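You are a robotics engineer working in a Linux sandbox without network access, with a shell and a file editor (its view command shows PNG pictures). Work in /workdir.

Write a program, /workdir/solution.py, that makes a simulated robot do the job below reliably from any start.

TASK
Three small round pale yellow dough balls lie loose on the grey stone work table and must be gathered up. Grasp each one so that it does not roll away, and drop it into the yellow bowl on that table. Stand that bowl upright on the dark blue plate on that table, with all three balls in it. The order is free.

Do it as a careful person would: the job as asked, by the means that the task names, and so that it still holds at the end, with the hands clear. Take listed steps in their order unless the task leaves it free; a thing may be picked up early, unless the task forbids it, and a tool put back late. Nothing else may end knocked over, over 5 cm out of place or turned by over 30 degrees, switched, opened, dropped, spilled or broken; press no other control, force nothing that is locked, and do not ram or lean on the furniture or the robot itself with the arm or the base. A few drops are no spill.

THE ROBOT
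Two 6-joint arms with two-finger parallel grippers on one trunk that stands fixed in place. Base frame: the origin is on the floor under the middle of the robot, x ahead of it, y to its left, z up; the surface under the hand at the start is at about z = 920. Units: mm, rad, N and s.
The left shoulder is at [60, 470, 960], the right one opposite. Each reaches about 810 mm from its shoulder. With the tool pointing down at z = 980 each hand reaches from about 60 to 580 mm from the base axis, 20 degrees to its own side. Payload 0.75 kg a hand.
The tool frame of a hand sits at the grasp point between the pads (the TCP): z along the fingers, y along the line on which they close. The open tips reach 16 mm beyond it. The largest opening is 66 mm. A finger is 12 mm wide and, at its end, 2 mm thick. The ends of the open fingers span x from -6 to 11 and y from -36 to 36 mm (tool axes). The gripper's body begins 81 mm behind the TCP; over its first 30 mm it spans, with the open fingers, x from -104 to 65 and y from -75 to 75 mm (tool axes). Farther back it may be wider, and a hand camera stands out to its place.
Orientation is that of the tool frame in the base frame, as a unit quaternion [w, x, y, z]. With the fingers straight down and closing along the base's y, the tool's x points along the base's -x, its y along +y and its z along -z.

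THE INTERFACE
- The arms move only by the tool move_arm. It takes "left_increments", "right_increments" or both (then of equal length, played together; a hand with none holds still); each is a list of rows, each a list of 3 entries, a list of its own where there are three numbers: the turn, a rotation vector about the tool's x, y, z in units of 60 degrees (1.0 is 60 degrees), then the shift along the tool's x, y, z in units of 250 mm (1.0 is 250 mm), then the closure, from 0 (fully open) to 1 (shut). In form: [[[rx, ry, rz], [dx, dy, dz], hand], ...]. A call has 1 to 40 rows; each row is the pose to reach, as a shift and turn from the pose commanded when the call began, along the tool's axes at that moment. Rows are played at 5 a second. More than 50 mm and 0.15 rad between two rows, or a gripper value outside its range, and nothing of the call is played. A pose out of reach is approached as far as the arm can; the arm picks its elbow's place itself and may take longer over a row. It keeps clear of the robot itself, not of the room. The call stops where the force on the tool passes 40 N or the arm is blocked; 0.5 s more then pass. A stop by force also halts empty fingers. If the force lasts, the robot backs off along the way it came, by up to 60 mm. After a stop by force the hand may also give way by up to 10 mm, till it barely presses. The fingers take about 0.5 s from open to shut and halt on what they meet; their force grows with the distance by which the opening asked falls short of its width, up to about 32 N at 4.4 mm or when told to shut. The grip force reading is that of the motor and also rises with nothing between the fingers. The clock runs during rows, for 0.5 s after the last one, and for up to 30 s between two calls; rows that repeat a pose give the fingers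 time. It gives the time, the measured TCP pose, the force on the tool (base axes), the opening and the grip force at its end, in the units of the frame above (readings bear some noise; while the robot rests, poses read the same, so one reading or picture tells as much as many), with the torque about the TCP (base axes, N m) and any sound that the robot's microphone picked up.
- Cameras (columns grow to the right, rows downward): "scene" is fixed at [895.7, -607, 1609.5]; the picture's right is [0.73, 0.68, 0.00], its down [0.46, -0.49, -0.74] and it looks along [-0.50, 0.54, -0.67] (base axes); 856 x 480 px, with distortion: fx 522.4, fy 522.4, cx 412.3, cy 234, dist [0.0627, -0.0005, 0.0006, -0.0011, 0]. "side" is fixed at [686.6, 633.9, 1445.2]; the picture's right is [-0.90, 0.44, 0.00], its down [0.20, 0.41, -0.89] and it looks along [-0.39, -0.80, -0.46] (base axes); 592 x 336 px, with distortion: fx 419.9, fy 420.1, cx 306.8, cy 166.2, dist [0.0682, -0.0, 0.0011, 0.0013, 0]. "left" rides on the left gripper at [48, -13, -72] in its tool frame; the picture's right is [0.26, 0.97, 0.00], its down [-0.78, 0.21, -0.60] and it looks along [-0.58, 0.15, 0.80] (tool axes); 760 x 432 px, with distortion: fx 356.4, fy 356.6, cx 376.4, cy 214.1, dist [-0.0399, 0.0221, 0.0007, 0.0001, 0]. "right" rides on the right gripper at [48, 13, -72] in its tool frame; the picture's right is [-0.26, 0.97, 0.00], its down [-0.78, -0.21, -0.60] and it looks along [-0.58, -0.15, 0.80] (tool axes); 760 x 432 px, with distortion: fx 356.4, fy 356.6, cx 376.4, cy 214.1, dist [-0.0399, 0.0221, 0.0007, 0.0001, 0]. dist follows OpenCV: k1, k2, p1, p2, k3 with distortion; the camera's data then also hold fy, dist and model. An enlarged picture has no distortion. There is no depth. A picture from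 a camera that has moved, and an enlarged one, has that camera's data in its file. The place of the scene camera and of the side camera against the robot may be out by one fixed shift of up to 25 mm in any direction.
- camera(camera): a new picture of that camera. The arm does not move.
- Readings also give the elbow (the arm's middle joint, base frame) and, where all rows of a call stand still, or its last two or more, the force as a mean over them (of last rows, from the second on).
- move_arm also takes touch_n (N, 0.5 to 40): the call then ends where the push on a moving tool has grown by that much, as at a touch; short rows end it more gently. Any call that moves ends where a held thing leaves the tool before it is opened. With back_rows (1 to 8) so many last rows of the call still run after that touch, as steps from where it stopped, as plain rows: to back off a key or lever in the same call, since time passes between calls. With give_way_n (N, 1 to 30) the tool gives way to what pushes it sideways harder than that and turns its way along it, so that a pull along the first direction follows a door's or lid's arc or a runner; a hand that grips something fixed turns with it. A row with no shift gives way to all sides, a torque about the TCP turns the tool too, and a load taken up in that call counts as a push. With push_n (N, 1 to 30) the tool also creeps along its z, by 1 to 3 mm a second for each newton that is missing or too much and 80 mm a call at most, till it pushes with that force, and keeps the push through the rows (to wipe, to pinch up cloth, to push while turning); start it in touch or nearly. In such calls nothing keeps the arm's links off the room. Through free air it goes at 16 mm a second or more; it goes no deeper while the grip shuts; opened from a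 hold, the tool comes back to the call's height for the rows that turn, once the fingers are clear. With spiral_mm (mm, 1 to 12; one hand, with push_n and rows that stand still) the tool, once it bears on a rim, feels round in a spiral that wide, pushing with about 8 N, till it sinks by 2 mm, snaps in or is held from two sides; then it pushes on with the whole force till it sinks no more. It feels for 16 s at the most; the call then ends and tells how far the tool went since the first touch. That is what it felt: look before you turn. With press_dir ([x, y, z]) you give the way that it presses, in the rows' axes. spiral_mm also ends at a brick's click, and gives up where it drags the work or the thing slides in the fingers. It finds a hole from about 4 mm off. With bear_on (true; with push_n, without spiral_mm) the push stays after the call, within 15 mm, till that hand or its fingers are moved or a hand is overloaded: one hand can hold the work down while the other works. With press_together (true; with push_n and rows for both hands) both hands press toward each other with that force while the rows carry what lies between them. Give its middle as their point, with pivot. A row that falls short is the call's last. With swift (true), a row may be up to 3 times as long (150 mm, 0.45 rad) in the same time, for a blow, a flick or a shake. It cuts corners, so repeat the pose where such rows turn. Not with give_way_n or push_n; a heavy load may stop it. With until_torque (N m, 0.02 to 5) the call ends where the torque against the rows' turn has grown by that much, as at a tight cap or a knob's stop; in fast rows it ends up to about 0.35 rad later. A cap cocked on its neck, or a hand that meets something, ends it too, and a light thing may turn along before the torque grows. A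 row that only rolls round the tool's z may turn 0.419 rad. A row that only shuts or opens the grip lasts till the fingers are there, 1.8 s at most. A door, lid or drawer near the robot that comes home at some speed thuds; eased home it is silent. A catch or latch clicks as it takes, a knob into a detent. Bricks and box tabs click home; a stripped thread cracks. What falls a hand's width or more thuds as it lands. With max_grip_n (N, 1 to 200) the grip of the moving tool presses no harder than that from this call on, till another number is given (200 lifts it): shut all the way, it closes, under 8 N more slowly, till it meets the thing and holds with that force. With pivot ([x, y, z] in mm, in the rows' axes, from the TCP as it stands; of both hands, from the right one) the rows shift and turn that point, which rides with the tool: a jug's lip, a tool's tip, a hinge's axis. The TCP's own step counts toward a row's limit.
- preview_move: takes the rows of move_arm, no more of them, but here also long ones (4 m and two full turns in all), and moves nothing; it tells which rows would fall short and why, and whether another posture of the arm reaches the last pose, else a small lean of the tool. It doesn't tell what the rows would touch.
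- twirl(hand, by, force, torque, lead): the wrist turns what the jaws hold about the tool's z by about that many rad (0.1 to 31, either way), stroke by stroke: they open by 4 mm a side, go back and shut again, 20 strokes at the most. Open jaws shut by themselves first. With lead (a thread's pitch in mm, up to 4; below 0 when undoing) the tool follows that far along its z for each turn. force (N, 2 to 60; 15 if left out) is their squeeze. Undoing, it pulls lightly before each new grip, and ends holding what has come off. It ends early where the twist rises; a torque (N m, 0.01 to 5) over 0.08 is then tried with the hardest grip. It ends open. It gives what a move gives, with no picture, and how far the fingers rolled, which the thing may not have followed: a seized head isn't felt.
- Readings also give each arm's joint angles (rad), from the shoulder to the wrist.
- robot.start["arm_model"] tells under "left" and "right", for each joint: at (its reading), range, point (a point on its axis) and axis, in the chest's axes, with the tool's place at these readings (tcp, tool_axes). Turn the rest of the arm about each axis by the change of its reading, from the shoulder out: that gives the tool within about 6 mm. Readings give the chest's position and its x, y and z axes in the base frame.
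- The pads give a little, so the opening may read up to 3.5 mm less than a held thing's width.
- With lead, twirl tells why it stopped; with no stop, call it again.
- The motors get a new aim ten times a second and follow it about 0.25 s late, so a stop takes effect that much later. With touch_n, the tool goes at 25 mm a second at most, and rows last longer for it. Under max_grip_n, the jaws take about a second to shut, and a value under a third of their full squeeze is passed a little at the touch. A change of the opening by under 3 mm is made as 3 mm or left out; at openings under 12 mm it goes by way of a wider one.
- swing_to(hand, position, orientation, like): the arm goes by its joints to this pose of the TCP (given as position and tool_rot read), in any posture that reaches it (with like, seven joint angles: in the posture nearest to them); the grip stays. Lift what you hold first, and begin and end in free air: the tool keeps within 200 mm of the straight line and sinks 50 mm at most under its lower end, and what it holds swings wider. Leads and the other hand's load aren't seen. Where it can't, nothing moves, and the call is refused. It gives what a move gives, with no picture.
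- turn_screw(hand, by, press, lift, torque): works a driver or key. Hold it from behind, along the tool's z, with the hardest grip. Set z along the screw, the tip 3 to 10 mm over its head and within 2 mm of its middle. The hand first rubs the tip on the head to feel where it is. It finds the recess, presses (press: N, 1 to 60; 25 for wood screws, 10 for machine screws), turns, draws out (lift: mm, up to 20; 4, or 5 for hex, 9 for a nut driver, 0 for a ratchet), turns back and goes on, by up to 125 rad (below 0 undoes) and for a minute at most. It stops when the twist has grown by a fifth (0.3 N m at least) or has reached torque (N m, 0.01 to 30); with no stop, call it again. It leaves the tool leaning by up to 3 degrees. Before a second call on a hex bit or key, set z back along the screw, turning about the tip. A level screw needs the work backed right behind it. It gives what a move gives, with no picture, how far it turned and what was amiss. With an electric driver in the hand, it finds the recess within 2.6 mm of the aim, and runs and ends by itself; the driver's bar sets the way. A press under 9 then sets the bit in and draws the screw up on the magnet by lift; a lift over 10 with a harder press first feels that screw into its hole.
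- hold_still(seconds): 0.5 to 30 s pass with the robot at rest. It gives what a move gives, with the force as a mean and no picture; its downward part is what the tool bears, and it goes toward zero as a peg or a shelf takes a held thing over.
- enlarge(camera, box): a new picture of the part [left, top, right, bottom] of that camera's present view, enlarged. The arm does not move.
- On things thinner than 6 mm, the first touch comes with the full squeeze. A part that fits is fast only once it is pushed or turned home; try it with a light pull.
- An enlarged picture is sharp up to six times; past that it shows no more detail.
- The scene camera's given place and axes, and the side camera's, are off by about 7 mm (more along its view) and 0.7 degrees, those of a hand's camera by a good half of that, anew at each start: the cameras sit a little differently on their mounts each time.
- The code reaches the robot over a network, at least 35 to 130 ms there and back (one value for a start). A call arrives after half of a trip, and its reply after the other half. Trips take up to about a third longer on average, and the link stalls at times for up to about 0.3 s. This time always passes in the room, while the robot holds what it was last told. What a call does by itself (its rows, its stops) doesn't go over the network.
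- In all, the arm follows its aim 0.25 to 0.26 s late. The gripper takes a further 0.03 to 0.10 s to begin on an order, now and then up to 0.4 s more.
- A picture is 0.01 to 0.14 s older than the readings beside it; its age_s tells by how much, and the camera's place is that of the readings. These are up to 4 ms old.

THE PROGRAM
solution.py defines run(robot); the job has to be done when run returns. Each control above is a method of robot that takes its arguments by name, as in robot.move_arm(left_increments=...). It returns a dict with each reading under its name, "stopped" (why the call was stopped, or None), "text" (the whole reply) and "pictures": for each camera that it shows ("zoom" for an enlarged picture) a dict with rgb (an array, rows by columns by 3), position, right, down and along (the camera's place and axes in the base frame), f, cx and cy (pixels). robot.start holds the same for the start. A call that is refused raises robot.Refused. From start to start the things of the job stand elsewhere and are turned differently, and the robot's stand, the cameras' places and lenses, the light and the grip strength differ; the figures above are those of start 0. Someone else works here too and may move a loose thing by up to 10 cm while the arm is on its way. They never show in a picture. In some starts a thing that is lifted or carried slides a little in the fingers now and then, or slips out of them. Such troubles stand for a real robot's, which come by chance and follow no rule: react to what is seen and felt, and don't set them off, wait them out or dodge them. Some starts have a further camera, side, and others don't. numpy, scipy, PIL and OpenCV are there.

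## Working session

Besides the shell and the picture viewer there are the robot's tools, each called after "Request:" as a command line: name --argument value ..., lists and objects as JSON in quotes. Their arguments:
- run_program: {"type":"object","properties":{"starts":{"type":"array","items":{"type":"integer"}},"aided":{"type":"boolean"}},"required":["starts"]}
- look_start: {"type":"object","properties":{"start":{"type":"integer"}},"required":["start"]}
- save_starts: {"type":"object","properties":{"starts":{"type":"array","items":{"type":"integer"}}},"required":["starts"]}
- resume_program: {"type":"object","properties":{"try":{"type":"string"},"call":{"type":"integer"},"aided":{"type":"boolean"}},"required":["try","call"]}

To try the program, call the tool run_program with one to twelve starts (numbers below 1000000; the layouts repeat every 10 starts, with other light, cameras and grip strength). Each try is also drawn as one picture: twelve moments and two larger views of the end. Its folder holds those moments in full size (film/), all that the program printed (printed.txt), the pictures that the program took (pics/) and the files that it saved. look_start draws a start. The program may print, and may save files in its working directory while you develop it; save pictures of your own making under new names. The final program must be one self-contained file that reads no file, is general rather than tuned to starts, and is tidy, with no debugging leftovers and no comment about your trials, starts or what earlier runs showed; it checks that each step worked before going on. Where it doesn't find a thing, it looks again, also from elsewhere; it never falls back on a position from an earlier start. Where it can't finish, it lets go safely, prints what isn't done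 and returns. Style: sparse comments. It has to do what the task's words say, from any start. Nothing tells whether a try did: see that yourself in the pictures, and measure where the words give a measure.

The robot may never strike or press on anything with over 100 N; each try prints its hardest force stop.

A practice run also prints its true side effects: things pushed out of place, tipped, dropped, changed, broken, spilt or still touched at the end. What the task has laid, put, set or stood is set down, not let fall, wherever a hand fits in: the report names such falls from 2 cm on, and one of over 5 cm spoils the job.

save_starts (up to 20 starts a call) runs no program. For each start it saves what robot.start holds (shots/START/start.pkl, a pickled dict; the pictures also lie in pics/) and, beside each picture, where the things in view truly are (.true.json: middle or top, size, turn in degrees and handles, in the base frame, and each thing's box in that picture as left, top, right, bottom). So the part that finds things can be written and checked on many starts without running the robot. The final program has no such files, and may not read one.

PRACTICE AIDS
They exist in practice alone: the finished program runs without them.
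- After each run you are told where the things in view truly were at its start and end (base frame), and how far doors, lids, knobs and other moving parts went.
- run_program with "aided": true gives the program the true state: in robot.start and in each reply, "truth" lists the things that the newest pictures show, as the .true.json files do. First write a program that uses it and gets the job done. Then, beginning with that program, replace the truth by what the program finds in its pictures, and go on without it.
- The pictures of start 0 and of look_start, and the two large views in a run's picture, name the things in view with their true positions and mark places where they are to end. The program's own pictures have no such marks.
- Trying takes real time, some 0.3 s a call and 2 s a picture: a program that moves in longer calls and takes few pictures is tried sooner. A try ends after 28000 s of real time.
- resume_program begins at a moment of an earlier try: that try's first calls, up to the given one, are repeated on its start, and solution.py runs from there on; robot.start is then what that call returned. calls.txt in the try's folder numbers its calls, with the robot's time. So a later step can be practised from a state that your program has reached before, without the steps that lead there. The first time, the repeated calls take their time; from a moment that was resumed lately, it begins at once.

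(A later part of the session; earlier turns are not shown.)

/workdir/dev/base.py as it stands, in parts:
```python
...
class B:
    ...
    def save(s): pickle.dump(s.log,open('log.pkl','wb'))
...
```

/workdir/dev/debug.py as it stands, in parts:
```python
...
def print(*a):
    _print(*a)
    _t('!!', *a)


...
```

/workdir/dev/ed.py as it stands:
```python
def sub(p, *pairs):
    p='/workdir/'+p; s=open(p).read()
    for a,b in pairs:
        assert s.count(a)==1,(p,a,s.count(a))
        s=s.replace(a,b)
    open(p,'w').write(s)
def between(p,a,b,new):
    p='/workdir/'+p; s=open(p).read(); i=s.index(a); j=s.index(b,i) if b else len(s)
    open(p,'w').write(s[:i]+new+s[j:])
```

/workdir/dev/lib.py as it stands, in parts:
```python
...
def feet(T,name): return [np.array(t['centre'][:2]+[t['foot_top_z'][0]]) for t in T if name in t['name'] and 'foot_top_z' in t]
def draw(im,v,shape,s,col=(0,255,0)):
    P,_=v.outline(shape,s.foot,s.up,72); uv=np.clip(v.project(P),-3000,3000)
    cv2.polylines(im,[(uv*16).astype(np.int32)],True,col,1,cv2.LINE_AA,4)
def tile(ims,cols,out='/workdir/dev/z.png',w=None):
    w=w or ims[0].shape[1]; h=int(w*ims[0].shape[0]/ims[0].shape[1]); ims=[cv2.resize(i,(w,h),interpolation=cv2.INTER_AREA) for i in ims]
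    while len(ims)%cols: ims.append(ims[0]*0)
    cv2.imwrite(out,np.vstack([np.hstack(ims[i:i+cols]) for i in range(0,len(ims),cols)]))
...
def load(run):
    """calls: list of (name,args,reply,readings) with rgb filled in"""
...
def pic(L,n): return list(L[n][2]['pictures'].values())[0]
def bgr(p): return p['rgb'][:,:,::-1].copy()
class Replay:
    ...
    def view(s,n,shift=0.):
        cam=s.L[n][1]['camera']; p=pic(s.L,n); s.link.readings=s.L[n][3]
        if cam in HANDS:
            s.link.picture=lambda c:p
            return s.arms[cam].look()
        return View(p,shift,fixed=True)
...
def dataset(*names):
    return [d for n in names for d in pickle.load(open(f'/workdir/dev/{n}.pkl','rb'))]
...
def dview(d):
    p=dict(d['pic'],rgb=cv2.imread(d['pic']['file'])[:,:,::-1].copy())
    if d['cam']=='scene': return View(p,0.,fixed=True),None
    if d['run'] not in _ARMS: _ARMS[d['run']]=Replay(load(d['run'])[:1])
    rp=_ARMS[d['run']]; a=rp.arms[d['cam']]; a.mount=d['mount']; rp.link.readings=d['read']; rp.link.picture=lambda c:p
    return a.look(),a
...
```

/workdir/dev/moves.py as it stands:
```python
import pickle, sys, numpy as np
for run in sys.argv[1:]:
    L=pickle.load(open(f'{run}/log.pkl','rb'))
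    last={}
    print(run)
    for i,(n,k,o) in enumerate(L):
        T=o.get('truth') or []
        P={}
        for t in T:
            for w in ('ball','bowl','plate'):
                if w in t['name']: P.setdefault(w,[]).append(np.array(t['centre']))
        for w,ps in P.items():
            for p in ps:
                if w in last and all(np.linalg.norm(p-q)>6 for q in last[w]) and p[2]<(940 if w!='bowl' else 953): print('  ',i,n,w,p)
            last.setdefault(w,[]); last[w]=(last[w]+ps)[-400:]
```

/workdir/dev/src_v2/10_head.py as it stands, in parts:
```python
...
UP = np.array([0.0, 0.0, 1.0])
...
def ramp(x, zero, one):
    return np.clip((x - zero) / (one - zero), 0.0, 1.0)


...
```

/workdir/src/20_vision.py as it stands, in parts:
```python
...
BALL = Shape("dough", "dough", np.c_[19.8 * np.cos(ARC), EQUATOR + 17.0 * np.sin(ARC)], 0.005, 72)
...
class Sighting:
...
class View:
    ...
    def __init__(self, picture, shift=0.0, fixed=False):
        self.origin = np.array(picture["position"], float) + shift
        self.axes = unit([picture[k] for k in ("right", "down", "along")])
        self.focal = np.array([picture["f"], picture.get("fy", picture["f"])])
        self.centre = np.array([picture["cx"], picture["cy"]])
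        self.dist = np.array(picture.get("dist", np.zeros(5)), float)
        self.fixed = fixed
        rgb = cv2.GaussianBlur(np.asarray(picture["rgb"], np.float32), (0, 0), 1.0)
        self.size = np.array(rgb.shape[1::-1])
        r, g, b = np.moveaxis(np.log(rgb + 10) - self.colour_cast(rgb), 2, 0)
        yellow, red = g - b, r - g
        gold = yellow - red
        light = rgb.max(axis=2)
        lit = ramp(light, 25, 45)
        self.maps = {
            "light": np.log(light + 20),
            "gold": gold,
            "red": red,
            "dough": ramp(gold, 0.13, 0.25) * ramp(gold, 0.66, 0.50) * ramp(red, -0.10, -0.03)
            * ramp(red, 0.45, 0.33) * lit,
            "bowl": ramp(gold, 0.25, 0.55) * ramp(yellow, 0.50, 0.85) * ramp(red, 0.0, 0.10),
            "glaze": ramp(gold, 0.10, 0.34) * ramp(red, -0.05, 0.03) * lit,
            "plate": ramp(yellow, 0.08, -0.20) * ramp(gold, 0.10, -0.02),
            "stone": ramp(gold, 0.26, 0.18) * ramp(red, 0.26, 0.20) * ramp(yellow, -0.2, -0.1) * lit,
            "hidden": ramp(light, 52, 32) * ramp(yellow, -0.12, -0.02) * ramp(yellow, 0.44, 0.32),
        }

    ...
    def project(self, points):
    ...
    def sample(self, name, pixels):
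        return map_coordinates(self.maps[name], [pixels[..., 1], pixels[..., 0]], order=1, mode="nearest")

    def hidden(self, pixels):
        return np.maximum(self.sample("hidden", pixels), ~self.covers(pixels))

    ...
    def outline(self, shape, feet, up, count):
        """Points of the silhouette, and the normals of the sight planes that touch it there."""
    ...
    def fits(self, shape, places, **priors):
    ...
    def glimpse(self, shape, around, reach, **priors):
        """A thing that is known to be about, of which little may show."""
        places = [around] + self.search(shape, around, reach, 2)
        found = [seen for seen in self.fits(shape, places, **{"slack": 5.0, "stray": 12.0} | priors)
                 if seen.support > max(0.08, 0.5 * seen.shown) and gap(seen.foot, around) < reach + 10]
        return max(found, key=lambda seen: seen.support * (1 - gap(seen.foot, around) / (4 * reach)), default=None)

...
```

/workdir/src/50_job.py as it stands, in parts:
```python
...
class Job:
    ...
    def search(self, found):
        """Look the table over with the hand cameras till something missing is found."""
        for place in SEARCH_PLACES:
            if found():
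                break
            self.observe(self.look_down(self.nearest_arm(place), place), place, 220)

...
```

```bash
cd /workdir/dev && python3 moves.py ../runs/010_start*; grep -B9 "^!!" ../runs/010_start26/trace.txt ../runs/010_start27/trace.txt | cut -d/ -f3- | cut -c1-230; grep -h "sag" ../runs/010_start*/trace.txt | cut -c1-140
```

```text
../runs/010_start12
../runs/010_start16
   94 move_arm bowl [343. -63. 952.]
../runs/010_start20
../runs/010_start21
../runs/010_start22
../runs/010_start23
../runs/010_start24
../runs/010_start25
../runs/010_start26
   133 move_arm bowl [344. -63. 952.]
../runs/010_start27
   100 move_arm bowl [330. -99. 951.]
../runs/010_start28
../runs/010_start29
010_start26/trace.txt-   #33 right go [ 310.  -470.1 1160. ] miss [-1.2  0.5  1.1] 0.3deg tilt 10 w 66.0 F [10.   1.8  8.1]
010_start26/trace.txt-   #34 left go [ 395.   164.5 1150. ] miss [-1.2  0.6  0.4] 0.5deg tilt 10 w 65.9 F [-15.9  15.2 -17.4]
010_start26/trace.txt-      #35 camera {'camera': 'left'}
010_start26/trace.txt-      find hand ball [471.  101.4 935.3] d [ 2.1  4.2 15.3] q 0.54 sup 1.00 lean 1 err [-1.   2.4 15.3]
010_start26/trace.txt-      loose [468.9  97.2] q0.99 [518.8 150.1] q0.85 inside [ 8. -6.] shift [25.6 10.2 -2.6]
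010_start26/trace.txt-   #36 left opening (60.0,) {} -> 59.9 grip 0.1
010_start26/trace.txt-   #37 left go [ 410.5  112.3 1048.2] miss [0.1 0.7 0.5] 0.5deg tilt 16 w 59.9 F [ 1.9 -2.1  8.2]
010_start26/trace.txt-      #38 camera {'camera': 'left'}
010_start26/trace.txt-      find hand ball None near [469.9  99.3 920. ]
010_start26/trace.txt:!! Looking again: a ball was lost from sight.
--
010_start26/trace.txt-   #46 right go [ 310.  -470.1 1160. ] miss [-1.6  0.2  0.7] 0.2deg tilt 10 w 66.0 F [8.3 1.5 7.2]
010_start26/trace.txt-   #47 left go [ 394.8  164.3 1150. ] miss [-0.9  0.3 -0.5] 0.4deg tilt 10 w 65.9 F [-15.9  16.  -17.1]
010_start26/trace.txt-      #48 camera {'camera': 'left'}
010_start26/trace.txt-      find hand ball [470.5 101.7 936.2] d [ 1.8  4.8 16.2] q 0.55 sup 1.00 lean 1 err [-1.5  2.7 16.2]
010_start26/trace.txt-      loose [468.7  96.9] q0.90 [518.8 149.6] q0.81 inside [ 8. -6.] shift [25.6 10.2 -2.6]
010_start26/trace.txt-   #49 left opening (60.0,) {} -> 59.9 grip 0.0
010_start26/trace.txt-   #50 left go [ 410.2  112.3 1048.2] miss [0.2 0.1 0.4] 0.5deg tilt 16 w 59.9 F [ 3.1 -2.   7.9]
010_start26/trace.txt-      #51 camera {'camera': 'left'}
010_start26/trace.txt-      find hand ball None near [469.6  99.3 920. ]
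010_start26/trace.txt:!! Looking again: a ball was lost from sight.
--
010_start26/trace.txt-   #59 right go [ 310.  -470.1 1160. ] miss [-1.2 -0.4  0.1] 0.2deg tilt 10 w 66.0 F [10.6  1.5  8.7]
010_start26/trace.txt-   #60 left go [ 395.1  164.5 1150. ] miss [0.7 1.  0.1] 0.5deg tilt 10 w 65.9 F [-15.9  15.2 -17.7]
010_start26/trace.txt-      #61 camera {'camera': 'left'}
010_start26/trace.txt-      find hand ball [470.4 101.7 936.3] d [ 1.5  4.5 16.3] q 0.58 sup 1.00 lean 1 err [-1.6  2.7 16.3]
010_start26/trace.txt-      loose [469.   97.1] q0.94 [518.5 149.7] q0.79 inside [ 8. -6.] shift [25.6 10.2 -2.6]
010_start26/trace.txt-   #62 left opening (60.0,) {} -> 59.9 grip 0.0
010_start26/trace.txt-   #63 left go [ 408.9   96.6 1048.2] miss [-0.  -0.3 -0.5] 0.1deg tilt 16 w 59.9 F [-10.   14.4  -5.4]
010_start26/trace.txt-      #64 camera {'camera': 'left'}
010_start26/trace.txt-      find hand ball None near [469.7  99.4 920. ]
010_start26/trace.txt:!! Looking again: a ball was lost from sight.
--
010_start27/trace.txt-      #31 camera {'camera': 'scene'}
010_start27/trace.txt-      find scene bowl [ 314.2 -106.7  920. ] d [0.1 0.3 0. ] q 0.94 sup 0.63 lean 2 err [-7.8 -1.7  0. ]
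010_start27/trace.txt-      find scene plate [ 542.4 -244.8  920. ] d [0. 0. 0.] q 0.93 sup 0.74 lean 3 err [ 2.4 -1.8  0. ]
010_start27/trace.txt-      loose [420.2  62.8] q1.00 [522.2 115.6] q0.96 [311.3  12.9] q0.63 inside shift [29.3 21.1 -4.5]
010_start27/trace.txt-      loose [420.2  62.8] q1.00 [522.2 115.6] q0.96 [311.3  12.9] q0.63 inside [16. 22.] shift [29.3 21.1 -4.5]
010_start27/trace.txt-== pick_ball after #31 t=49 right [311.3  12.9 920. ]
010_start27/trace.txt-   #32 right go [ 265.1  -75.8 1150. ] miss [-0.6 -0.1 -2.4] 0.1deg tilt 10 w 65.9 F [ -7.9 -16.6 -13.1]
010_start27/trace.txt-      #33 camera {'camera': 'right'}
010_start27/trace.txt-      find hand ball None near [311.3  12.9 920. ]
010_start27/trace.txt:!! Looking again: a ball is not where it was seen.
      sag 0.0 firm -6 pose [357.3  12.3 956.3] err [-2.7  0.3 -1.7] [([360.0, 12.0, 992.0], 2)]
      sag 0.0 firm -6 pose [ 578.4 -140.9  972.6] err [-1.6  4.1 -1.4] [([580.0, -145.0, 1009.0], 3)]
      sag 1.5 firm 2 pose [356.  -64.3 960.3] err [13.  -1.3  2.3] [([343.0, -63.0, 990.0], 1)]
      sag 1.5 firm 2 pose [ 560.5 -180.3  977.8] err [12.5 -7.3  2.8] [([548.0, -173.0, 1008.0], 2)]
      sag 3.0 firm -2 pose [ 337.3 -106.1  954.2] err [-2.7 -4.1  0.2] [([340.0, -102.0, 991.0], 4)]
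      sag 1.5 firm -2 pose [ 544.9 -287.3  970.7] err [-5.1 -0.3  0.7] [([550.0, -287.0, 1007.0], 4)]
      sag 1.5 firm -4 pose [ 369.8 -145.3  952.6] err [ 2.8 -2.3 -1.4] [([367.0, -143.0, 990.0], 3)]
      sag 1.5 firm -4 pose [ 532.6 -278.8  967.6] err [ 2.6 -0.8  0.6] [([530.0, -278.0, 1003.0], 3)]
      sag 1.5 firm -4 pose [356.5   6.8 956.5] err [-8.5 -3.2  0.5] [([365.0, 10.0, 991.0], 3)]
      sag 4.5 firm -4 pose [ 580.2 -152.7  976.1] err [-8.8  2.3  6.1] [([589.0, -155.0, 1006.0], 4)]
      sag 1.5 firm -6 pose [333.7 -73.  957.7] err [-10.3  -2.    3.7] [([344.0, -71.0, 992.0], 5)]
      sag 0.0 firm -6 pose [ 507.8 -165.4  971.5] err [-10.2   0.6   3.5] [([518.0, -166.0, 1006.0], 4)]
      sag 0.0 firm -4 pose [ 413.2 -138.   957.4] err [-0.8  3.  -0.6] [([414.0, -141.0, 993.0], 3)]
      sag 0.0 firm -4 pose [ 587.8 -306.4  968.8] err [ 1.8  2.6 -1.2] [([586.0, -309.0, 1005.0], 2)]
      sag 3.0 firm -10 pose [ 387.8 -122.2  956.6] err [-9.2 -6.2 -0.4] [([397.0, -116.0, 997.0], 6)]
      sag 4.5 firm -10 pose [ 585.3 -228.   969.2] err [-10.7   1.   -0.8] [([596.0, -229.0, 1010.0], 6)]
      sag 0.0 firm 4 pose [357.3 -63.8 961.9] err [14.3 -0.8  1.9] [([343.0, -63.0, 992.0], 1)]
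      sag 1.5 firm 4 pose [ 562.  -178.9  974.9] err [13.  -6.9  2.9] [([549.0, -172.0, 1005.0], 2)]
      sag 0.0 firm 0 pose [ 322.5 -104.5  961.3] err [-9.5 -5.5  2.3] [([332.0, -99.0, 991.0], 1)]
      sag 0.0 firm 0 pose [ 543.2 -242.9  973.2] err [-10.8   0.1   2.2] [([554.0, -243.0, 1003.0], 1)]
      sag 0.0 firm -4 pose [ 378.9 -169.1  956.1] err [ 0.9 -6.1 -3.9] [([378.0, -163.0, 993.0], 1)]
      sag 0.0 firm -4 pose [ 718.8 -146.2  974.5] err [ 3.8  2.8 15.5] [([715.0, -149.0, 1013.0], 14)]
      sag 1.5 firm -2 pose [365.3  49.9 956.7] err [12.3 -5.1  1.7] [([353.0, 55.0, 990.0], 2)]
      sag 12.0 firm -2 pose [ 540.6 -103.6  967.9] err [  5.6 -11.6  23.9] [([535.0, -92.0, 982.0], 5)]
```

```bash
cd /workdir/dev && cat lib.py | head -120; ls ../runs/010_start26/pics | sed -n 20,50p; ls ../runs/010_start27/pics | grep png | sed -n 10,22p
```

```text
import sys,glob,pickle,json,numpy as np,cv2
np.set_printoptions(linewidth=220,suppress=True,precision=1)
src=''.join(open(f).read() for f in sorted(glob.glob('/workdir/src/*.py')))
exec(compile(src,'src','exec'))
def truth(s):
    th={}
    for f in glob.glob(f'/workdir/shots/{s}/pics/*.true.json'):
        for t in json.load(open(f))['things']: th[(t['name'],tuple(t['centre']))]=t
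    return list(th.values())
def feet(T,name): return [np.array(t['centre'][:2]+[t['foot_top_z'][0]]) for t in T if name in t['name'] and 'foot_top_z' in t]
def draw(im,v,shape,s,col=(0,255,0)):
    P,_=v.outline(shape,s.foot,s.up,72); uv=np.clip(v.project(P),-3000,3000)
    cv2.polylines(im,[(uv*16).astype(np.int32)],True,col,1,cv2.LINE_AA,4)
def tile(ims,cols,out='/workdir/dev/z.png',w=None):
    w=w or ims[0].shape[1]; h=int(w*ims[0].shape[0]/ims[0].shape[1]); ims=[cv2.resize(i,(w,h),interpolation=cv2.INTER_AREA) for i in ims]
    while len(ims)%cols: ims.append(ims[0]*0)
    cv2.imwrite(out,np.vstack([np.hstack(ims[i:i+cols]) for i in range(0,len(ims),cols)]))
import os,types
def load(run):
    """calls: list of (name,args,reply,readings) with rgb filled in"""
    log=pickle.load(open(f'/workdir/runs/{run}/log.pkl','rb'))
    files=[f for f in sorted(glob.glob(f'/workdir/runs/{run}/pics/*.png')) if not os.path.basename(f).startswith('000_')]
    out=[]; last=log[0][2]; k=0
    for c,p in last['pictures'].items():
        f=f'/workdir/runs/{run}/pics/000_{c}.png'
        if os.path.exists(f): p['rgb']=cv2.imread(f)[:,:,::-1].copy()
    for name,args,o in log:
        if 'left_position' in o: last=o
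        if name in('camera','enlarge'):
            for c,p in o['pictures'].items(): p['rgb']=cv2.imread(files[k])[:,:,::-1].copy(); p['file']=files[k]; k+=1
        out.append((name,args,o,last))
    return out
def pic(L,n): return list(L[n][2]['pictures'].values())[0]
def bgr(p): return p['rgb'][:,:,::-1].copy()
class Replay:
    def __init__(s,L):
        s.L=L; s.link=Link(types.SimpleNamespace(start=L[0][2])); s.arms={h:Arm(s.link,h) for h in HANDS}
    def view(s,n,shift=0.):
        cam=s.L[n][1]['camera']; p=pic(s.L,n); s.link.readings=s.L[n][3]
        if cam in HANDS:
            s.link.picture=lambda c:p
            return s.arms[cam].look()
        return View(p,shift,fixed=True)
def label(im,t): cv2.putText(im,str(t),(5,25),0,0.8,(255,255,255),2); return im
import re
SH={'ball':BALL,'bowl':BOWL,'plate':PLATE}
def trace(run):
    f=f'/workdir/runs/{run}/trace.txt'
    return open(f if os.path.exists(f) else f'/workdir/runs/{run}/printed.txt').read().split('\n')
def finds(run):
    """(call, method, cam kind, shape name, ok, around, stage)"""
    n=0; stage=''; out=[]; pics={}
    for l in trace(run):
        m=re.match(r"\s+#(\d+) camera {'camera': '(\w+)'",l)
        if m: pics['scene' if m[2]=='scene' else 'hand']=int(m[1])
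        if l.startswith('=='): stage=l.split()[1]
        m=re.match(r"\s+(find|glimpse) (hand|scene) (\w+) (None near )?\[([^\]]*)\](?: d \[([^\]]*)\])?",l)
        if m:
            p=np.array(m[5].split(),float)
            out.append((pics[m[2]],m[1],m[2],m[3],not m[4],p if m[4] else p-np.array(m[6].split(),float),stage))
    return out
def masked(rp,n,stage):
    v=rp.view(n); a=rp.arms[rp.L[n][1]['camera']]
    if 30<a.width<46 and stage=='drop_ball': v=v.without(v.silhouette(BALL,a.position+a.axes@HOLD-UP*EQUATOR,8))
    return v
def dataset(*names):
    return [d for n in names for d in pickle.load(open(f'/workdir/dev/{n}.pkl','rb'))]
_ARMS={}
def dview(d):
    p=dict(d['pic'],rgb=cv2.imread(d['pic']['file'])[:,:,::-1].copy())
    if d['cam']=='scene': return View(p,0.,fixed=True),None
    if d['run'] not in _ARMS: _ARMS[d['run']]=Replay(load(d['run'])[:1])
    rp=_ARMS[d['run']]; a=rp.arms[d['cam']]; a.mount=d['mount']; rp.link.readings=d['read']; rp.link.picture=lambda c:p
    return a.look(),a
def dimg(d): return cv2.imread(d['pic']['file'])
def nballs(d):
    b=feet(d['truth'],'bowl')
    return sum(gap(f,b[0])<65 and f[2]<b[0][2]+45 for f in feet(d['truth'],'ball')) if b else None
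017_left.png
020_left.json
020_left.png
022_left.json
022_left.png
026_scene.json
026_scene.png
028_left.json
028_left.png
036_scene.json
036_scene.png
038_right.json
038_right.png
039_scene.json
039_scene.png
043_left.json
043_left.png
047_left.json
047_left.png
052_scene.json
052_scene.png
054_right.json
054_right.png
055_scene.json
055_scene.png
059_left.json
059_left.png
063_left.json
063_left.png
068_scene.json
068_scene.png
016_right.png
018_right.png
020_right.png
024_scene.png
026_right.png
034_scene.png
036_right.png
037_scene.png
039_right.png
042_scene.png
044_right.png
045_scene.png
049_left.png
```

```bash
cd /workdir/dev && cat > u1.py <<'EOF'
from lib import *
L=load('010_start26'); rp=Replay(L); ims=[]
for n,around,reach in ((35,[468.9,97.2,920],50),(38,[469.9,99.3,920],44),(64,[469.7,99.4,920],44)):
    v=rp.view(n); im=bgr(pic(L,n))
    for s in v.fits(BALL,v.search(BALL,np.array(around),reach,3)):
        print(n,s); draw(im,v,BALL,s)
        pts,nor=v.outline(BALL,s.foot,s.up,48); ring=v.project(np.vstack([pts+nor*8,pts+nor*15])); mid=s.foot+UP*15
        core=v.project(np.vstack([mid+(pts-mid)*x for x in (.3,.6,.82)]))
        print({k:round(float(v.sample(k,ring).mean()),2) for k in v.maps}); print({k:round(float(v.sample(k,core).mean()),2) for k in v.maps})
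    ims+=[im,cv2.cvtColor((v.maps['dough']*255).astype(np.uint8),cv2.COLOR_GRAY2BGR)]
L=load('010_start27'); rp=Replay(L)
v=rp.view(31,np.array([29.3,21.1,-4.5])); im=bgr(pic(L,31)); draw(im,v,BALL,Sighting(np.array([311.3,12.9,920]),UP)); ims+=[im,bgr(pic(L,33))]
tile(ims,2,w=700)
EOF
python3 u1.py
```

```text
35 Sighting(foot=array([471. , 101.4, 935.3]), up=array([-0.,  0.,  1.]), support=np.float64(1.0), shown=np.float64(1.0), quality=np.float64(0.5416937348124251))
{'light': 5.04, 'gold': 0.09, 'red': 0.08, 'dough': 0.0, 'bowl': 0.0, 'glaze': 0.01, 'plate': 0.0, 'stone': 1.0, 'hidden': 0.0}
{'light': 5.42, 'gold': 0.22, 'red': 0.09, 'dough': 0.71, 'bowl': 0.0, 'glaze': 0.51, 'plate': 0.0, 'stone': 0.51, 'hidden': 0.0}
38 Sighting(foot=array([469.6,  96.8, 927.9]), up=array([-0.,  0.,  1.]), support=np.float64(0.7777777777777778), shown=np.float64(0.9444444444444444), quality=np.float64(0.3897510800549107))
{'light': 4.96, 'gold': 0.09, 'red': 0.09, 'dough': 0.0, 'bowl': 0.0, 'glaze': 0.01, 'plate': 0.0, 'stone': 1.0, 'hidden': 0.0}
{'light': 5.36, 'gold': 0.22, 'red': 0.09, 'dough': 0.7, 'bowl': 0.0, 'glaze': 0.51, 'plate': 0.0, 'stone': 0.52, 'hidden': 0.0}
64 Sighting(foot=array([468.1,  96.3, 929. ]), up=array([-0., -0.,  1.]), support=np.float64(0.7083333333333334), shown=np.float64(0.9583333333333334), quality=np.float64(0.37583145204782187))
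{'light': 4.98, 'gold': 0.09, 'red': 0.08, 'dough': 0.01, 'bowl': 0.0, 'glaze': 0.02, 'plate': 0.0, 'stone': 0.99, 'hidden': 0.01}
{'light': 5.4, 'gold': 0.23, 'red': 0.09, 'dough': 0.71, 'bowl': 0.0, 'glaze': 0.53, 'plate': 0.0, 'stone': 0.5, 'hidden': 0.0}
```

View /workdir/dev/z.png

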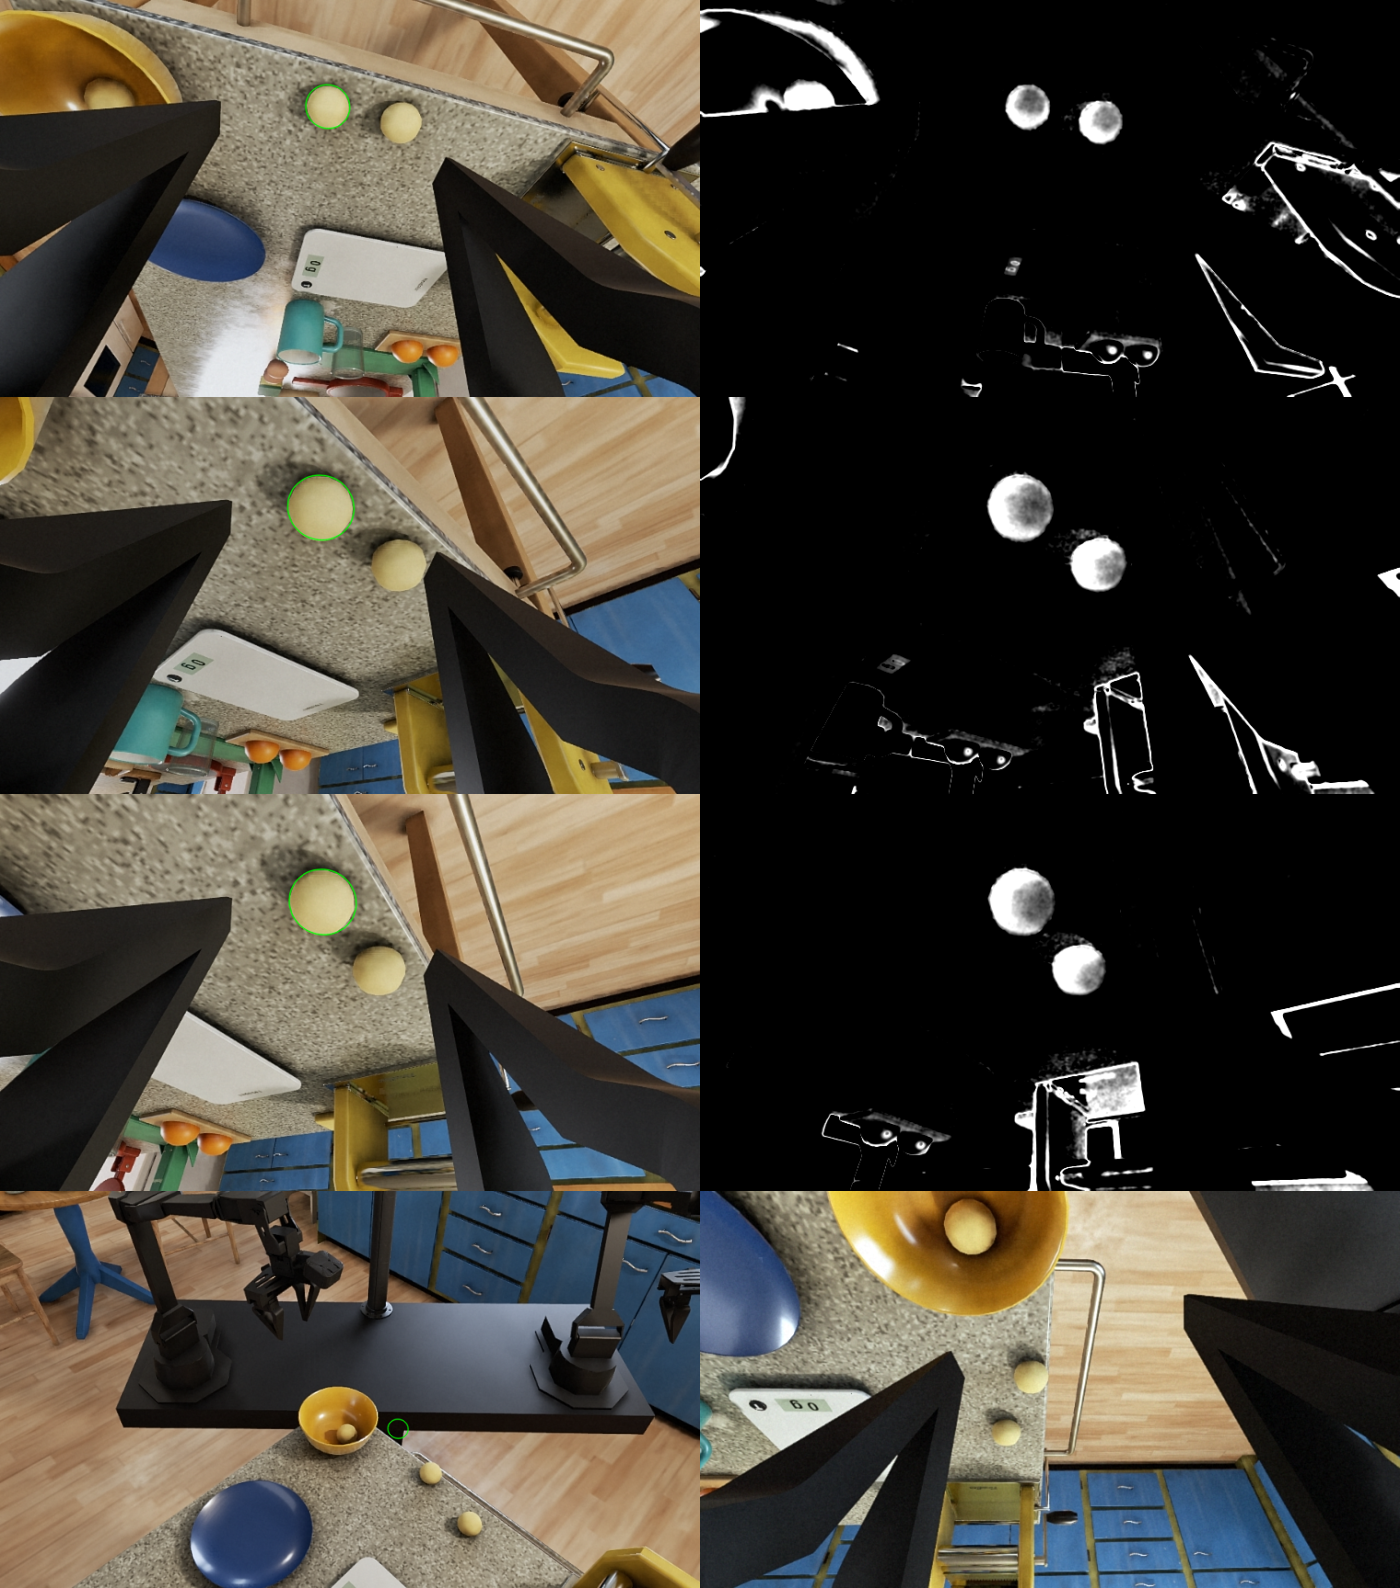

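```bash
cd /workdir/dev && cat mkset.py t14.py && python3 mkset.py '(009|010)_' set3.pkl && ls *.pkl
```

```text
from lib import *
# collect all hand/scene finds with truth into one list
out=[]
for run in sorted(os.listdir('../runs')):
    if not re.match(sys.argv[1],run): continue
    L=load(run); rp=Replay(L); seen=set()
    stage={}
    st=''
    for l in trace(run):
        if l.startswith('=='): st=l.split()[1]
        m=re.match(r"\s+#(\d+) camera",l)
        if m: stage[int(m[1])]=st
    for n,(name,args,o,last) in enumerate(L):
        if name!='camera' or not o.get('truth'): continue
        h=args['camera']; T=o['truth']
        things=tuple(sorted(tuple(np.round(np.array(t['centre'])/10)) for t in T if any(k in t['name'] for k in ('ball','bowl','plate'))))
        key=(h,stage[n],things)+(tuple(np.round(np.array(last[h+'_position'])/15)) if h!='scene' else ())
        if key in seen: continue
        seen.add(key)
        p={k:v for k,v in pic(L,n).items() if k!='rgb'}
        d=dict(run=run,n=n,cam=h,stage=stage[n],pic=p,truth=T,read={k:v for k,v in last.items() if k not in('pictures','truth','text')})
        if h!='scene':
            rp.view(n); d['mount']=rp.arms[h].mount
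        out.append(d)
pickle.dump(out,open(sys.argv[2],'wb')); print(len(out))
import collections; print(collections.Counter((d['cam']=='scene',d['stage']) for d in out))
from lib import *
from multiprocessing import Pool
# hand-camera ball finding: recall and false finds
def one(d):
    v,a=dview(d); T=d['truth']; out=[]
    ray=v.axes[2]; C=on_table(v.origin+ray*(TABLE-v.origin[2])/ray[2])
    bowl=feet(T,'bowl')
    if bowl:
        b=v.glimpse(BOWL,bowl[0],35)
        v=v.without(v.silhouette(BOWL,b.foot if b else bowl[0],3))
    S=v.sightings(BALL,C,260,8)
    balls=[f for f in feet(T,'ball') if f[2]<924 and not(bowl and gap(f,bowl[0])<70)]
    for f in balls:
        s=v.find(BALL,f,40)
        P,_=v.outline(BALL,f,UP,24); vis=1-v.hidden(v.project(P)).mean()
        if vis>0.6 and gap(f,C)<200: out.append(('T',s.quality if s else 0,d['run'],d['n'],f,vis))
    for s in S:
        if all(gap(s.foot,f)>40 for f in balls): out.append(('F',s.quality,d['run'],d['n'],s.foot,0))
    return out
if __name__=='__main__':
    D=[d for d in dataset(*sys.argv[1:]) if d['stage'] in('survey','register','pick_ball') and d['cam']!='scene']
    with Pool(2) as p: R=[r for o in p.map(one,D,chunksize=20) for r in o]
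    T=sorted([r for r in R if r[0]=='T'],key=lambda r:r[1]); F=sorted([r for r in R if r[0]=='F'],key=lambda r:-r[1])
    print(len(T),np.percentile([r[1] for r in T],[1,3,10,50])*100,len(F))
    ims=[]; by={(d['run'],d['n']):d for d in D}
    for r in T[:12]+F[:8]:
        print(r[0],'%.2f'%r[1],*r[2:5],'%.2f'%r[5]); d=by[r[2],r[3]]; v,a=dview(d); im=dimg(d); draw(im,v,BALL,Sighting(r[4],UP),(0,255,0) if r[0]=='T' else (0,0,255))
        c=v.project(r[4][None]+UP*14)[0]
        ims.append(label(cv2.getRectSubPix(im,(300,300),tuple(map(float,c))),f"{r[0]} {r[2][9:]} {r[3]} {r[1]:.2f}"))
    tile(ims,5)
734
Counter({(False, 'pick_ball'): 293, (False, 'survey'): 97, (True, 'survey'): 96, (False, 'pick_bowl'): 76, (False, 'drop_ball'): 58, (True, 'drop_ball'): 57, (False, 'bring_over_plate'): 38, (True, 'bring_over_plate'): 19})
set1.pkl
set2.pkl
set3.pkl
tips.pkl
```

```bash
cd /workdir/dev && cat > u2.py <<'EOF'
from lib import *
from multiprocessing import Pool
def one(d):
    v,a=dview(d); out=[]
    for f in feet(d['truth'],'ball'):
        if f[2]>924: continue
        s=v.glimpse(BALL,f,30,stray=30.)
        if s is None or s.support<0.6: continue
        pts,nor=v.outline(BALL,s.foot,s.up,24); mid=s.foot+UP*15
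        core=v.project(np.vstack([mid+(pts-mid)*x for x in (.2,.45,.7)])); ring=v.project(np.vstack([pts+nor*x for x in (8,15,25)]))
        for kind,px in((0,core),(1,ring)):
            ok=v.hidden(px)<0.1
            if kind: ok&=(v.sample('gold',px)<0.3)&(v.sample('red',px)<0.2)&(v.sample('plate',px)<0.1)
            px=px[ok]
            out.append(np.c_[np.full(len(px),kind),np.full(len(px),v.fixed),v.sample('light',px),v.sample('gold',px),v.sample('red',px)])
    return np.vstack(out) if out else np.zeros((0,5))
if __name__=='__main__':
    D=[d for d in dataset('set1','set2','set3') if d['stage'] in('survey','pick_ball')]
    with Pool(2) as p: R=np.vstack(p.map(one,D,chunksize=20))
    np.save('colours.npy',R)
    np.set_printoptions(precision=2)
    for fx in (0,1):
      for kind in (0,1):
        print('scene' if fx else 'hand','stone' if kind else 'dough')
        E=[3.8,4.2,4.5,4.8,5.0,5.1,5.2,5.3,5.35,5.4,5.45,5.5,5.55,5.7]
        for lo,hi in zip(E,E[1:]):
            r=R[(R[:,0]==kind)&(R[:,1]==fx)&(R[:,2]>=lo)&(R[:,2]<hi)]
            if len(r)>20: print(lo,hi,len(r),'gold',np.percentile(r[:,3],[1,10,50,90,99]),'red',np.percentile(r[:,4],[1,50,99]))
EOF
python3 u2.py
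```

```text
hand dough
4.2 4.5 235 gold [0.28 0.33 0.4  0.46 0.5 ] red [0.16 0.23 0.32]
4.5 4.8 1384 gold [0.26 0.29 0.33 0.39 0.48] red [0.15 0.21 0.38]
4.8 5.0 3397 gold [0.25 0.27 0.31 0.36 0.42] red [0.13 0.19 0.36]
5.0 5.1 4259 gold [0.25 0.27 0.31 0.35 0.39] red [0.11 0.18 0.3 ]
5.1 5.2 8089 gold [0.26 0.28 0.32 0.35 0.39] red [0.1  0.16 0.28]
5.2 5.3 14099 gold [0.25 0.28 0.32 0.36 0.39] red [0.08 0.14 0.25]
5.3 5.35 10059 gold [0.24 0.28 0.32 0.36 0.39] red [0.07 0.13 0.21]
5.35 5.4 11362 gold [0.21 0.27 0.32 0.35 0.39] red [0.06 0.11 0.19]
5.4 5.45 10200 gold [0.19 0.25 0.3  0.35 0.38] red [0.05 0.1  0.17]
5.45 5.5 6657 gold [0.19 0.23 0.28 0.33 0.37] red [0.05 0.09 0.16]
5.5 5.55 4389 gold [0.19 0.22 0.26 0.31 0.36] red [0.05 0.09 0.15]
5.55 5.7 1619 gold [0.19 0.21 0.25 0.31 0.36] red [0.05 0.09 0.13]
hand stone
4.2 4.5 2666 gold [0.03 0.07 0.11 0.15 0.21] red [0.03 0.1  0.17]
4.5 4.8 14950 gold [0.04 0.07 0.1  0.14 0.19] red [0.04 0.1  0.15]
4.8 5.0 19379 gold [0.04 0.07 0.09 0.12 0.16] red [0.04 0.09 0.14]
5.0 5.1 9619 gold [0.03 0.07 0.08 0.11 0.15] red [0.05 0.09 0.14]
5.1 5.2 7811 gold [0.03 0.06 0.08 0.1  0.19] red [0.04 0.08 0.18]
5.2 5.3 4642 gold [0.01 0.05 0.08 0.1  0.28] red [0.03 0.08 0.19]
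5.3 5.35 1233 gold [0.02 0.05 0.08 0.1  0.29] red [0.02 0.07 0.2 ]
5.35 5.4 851 gold [0.01 0.03 0.07 0.1  0.29] red [0.02 0.07 0.2 ]
5.4 5.45 616 gold [0.01 0.02 0.07 0.14 0.29] red [0.02 0.09 0.19]
5.45 5.5 312 gold [0.01 0.02 0.06 0.17 0.3 ] red [0.01 0.06 0.2 ]
5.5 5.55 139 gold [0.01 0.02 0.06 0.24 0.28] red [0.01 0.06 0.17]
5.55 5.7 120 gold [0.01 0.02 0.04 0.08 0.25] red [-0.01  0.03  0.09]
scene dough
4.5 4.8 171 gold [0.27 0.3  0.41 0.5  0.59] red [0.18 0.34 0.45]
4.8 5.0 576 gold [0.26 0.29 0.35 0.42 0.49] red [0.15 0.28 0.39]
5.0 5.1 804 gold [0.26 0.29 0.33 0.38 0.42] red [0.15 0.23 0.34]
5.1 5.2 1638 gold [0.22 0.3  0.34 0.37 0.41] red [0.11 0.2  0.31]
5.2 5.3 3208 gold [0.24 0.3  0.34 0.37 0.4 ] red [0.1  0.17 0.27]
5.3 5.35 2363 gold [0.23 0.28 0.34 0.38 0.41] red [0.09 0.14 0.23]
5.35 5.4 2340 gold [0.23 0.27 0.35 0.38 0.4 ] red [0.08 0.13 0.2 ]
5.4 5.45 2777 gold [0.26 0.3  0.34 0.38 0.4 ] red [0.07 0.12 0.19]
5.45 5.5 2282 gold [0.23 0.27 0.32 0.36 0.41] red [0.06 0.1  0.18]
5.5 5.55 1383 gold [0.2  0.23 0.28 0.35 0.4 ] red [0.05 0.09 0.16]
5.55 5.7 586 gold [0.22 0.26 0.3  0.33 0.34] red [0.06 0.11 0.13]
scene stone
4.2 4.5 343 gold [0.05 0.08 0.11 0.14 0.18] red [0.05 0.1  0.16]
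4.5 4.8 3069 gold [0.05 0.07 0.09 0.12 0.15] red [0.06 0.09 0.14]
4.8 5.0 4586 gold [0.04 0.07 0.09 0.11 0.13] red [0.06 0.09 0.14]
5.0 5.1 2526 gold [0.03 0.07 0.08 0.1  0.12] red [0.06 0.08 0.17]
5.1 5.2 2001 gold [0.02 0.06 0.08 0.1  0.12] red [0.05 0.07 0.18]
5.2 5.3 1133 gold [-0.03  0.03  0.08  0.1   0.12] red [0.04 0.07 0.19]
5.3 5.35 351 gold [-0.02  0.02  0.05  0.09  0.28] red [0.04 0.06 0.2 ]
5.35 5.4 225 gold [-0.02 -0.    0.04  0.08  0.16] red [0.03 0.07 0.2 ]
5.4 5.45 137 gold [-0.01  0.01  0.05  0.08  0.27] red [0.02 0.06 0.16]
5.45 5.5 154 gold [0.01 0.03 0.05 0.07 0.17] red [0.01 0.05 0.15]
5.5 5.55 112 gold [0.03 0.04 0.06 0.07 0.25] red [0.02 0.05 0.11]
5.55 5.7 115 gold [0.04 0.05 0.06 0.07 0.07] red [0.   0.03 0.05]
```

```bash
cd /workdir/dev && (timeout 280 python3 t14.py set1 set2 set3 | head -24); python3 - <<'EOF'
from ed import *
sub('src/20_vision.py',
("""        lit = ramp(light, 25, 45)
""","""        lit = ramp(light, 25, 45)
        faded = 0.05 * ramp(light, 145, 215)
"""),
(""""dough": ramp(gold, 0.13, 0.25) *""",""""dough": ramp(gold + faded, 0.13, 0.25) *"""))
EOF
timeout 280 python3 t14.py set1 set2 set3
```

```text
935 [14.5 64.5 78.9 97.2] 131
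T 0.00 007_start5 15 [595. 144. 920.] 0.89
T 0.00 007_start5 17 [595. 144. 920.] 0.97
T 0.00 009_start15 17 [595. 144. 920.] 1.00
T 0.00 009_start15 19 [595. 144. 920.] 1.00
T 0.00 009_start15 19 [570.  23. 920.] 1.00
T 0.00 010_start12 43 [622. 229. 920.] 0.62
T 0.00 010_start25 43 [595. 144. 920.] 0.77
T 0.00 010_start26 38 [472.  99. 920.] 0.97
T 0.00 010_start26 51 [472.  99. 920.] 0.97
T 0.00 010_start26 64 [472.  99. 920.] 0.98
T 0.43 009_start15 15 [595. 144. 920.] 0.89
T 0.51 010_start26 79 [521. 152. 920.] 0.67
F 1.00 009_start10 5 [551.1 113.5 914.1] 0.00
F 1.00 010_start20 56 [533.7  99.6 921.7] 0.00
F 0.80 010_start21 42 [594.8 106.6 909.4] 0.00
F 0.75 009_start11 55 [705.6 191.4 918.3] 0.00
F 0.74 007_start9 82 [920.5 314.2 915.9] 0.00
F 0.64 010_start16 68 [699.1 248.9 921.5] 0.00
F 0.60 010_start23 41 [780.3 281.2 913.4] 0.00
F 0.58 010_start29 13 [906.2 313.9 915.4] 0.00
935 [56.5 71.  82.  98.6] 134
T 0.00 007_start5 15 [595. 144. 920.] 0.89
T 0.00 007_start5 17 [595. 144. 920.] 0.97
T 0.00 009_start15 17 [595. 144. 920.] 1.00
T 0.00 009_start15 19 [595. 144. 920.] 1.00
T 0.00 010_start12 43 [622. 229. 920.] 0.62
T 0.00 010_start25 43 [595. 144. 920.] 0.77
T 0.43 009_start15 19 [570.  23. 920.] 1.00
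T 0.43 009_start15 15 [595. 144. 920.] 0.89
T 0.55 009_start11 57 [620.   6. 920.] 1.00
T 0.56 010_start16 14 [521. 152. 920.] 0.73
T 0.57 009_start13 50 [534.  26. 920.] 0.63
T 0.58 010_start26 79 [521. 152. 920.] 0.67
F 1.00 009_start10 5 [539.7 102.5 924.1] 0.00
F 1.00 010_start20 5 [529.6  96.5 925.7] 0.00
F 1.00 010_start20 30 [529.9  96.2 925.9] 0.00
F 1.00 010_start20 56 [528.8  94.9 926.5] 0.00
F 0.75 009_start11 55 [705.6 191.4 918.3] 0.00
F 0.74 007_start9 82 [920.6 314.1 916.1] 0.00
F 0.64 010_start16 68 [699.1 248.9 921.5] 0.00
F 0.60 010_start23 41 [780.3 281.2 913.4] 0.00
```

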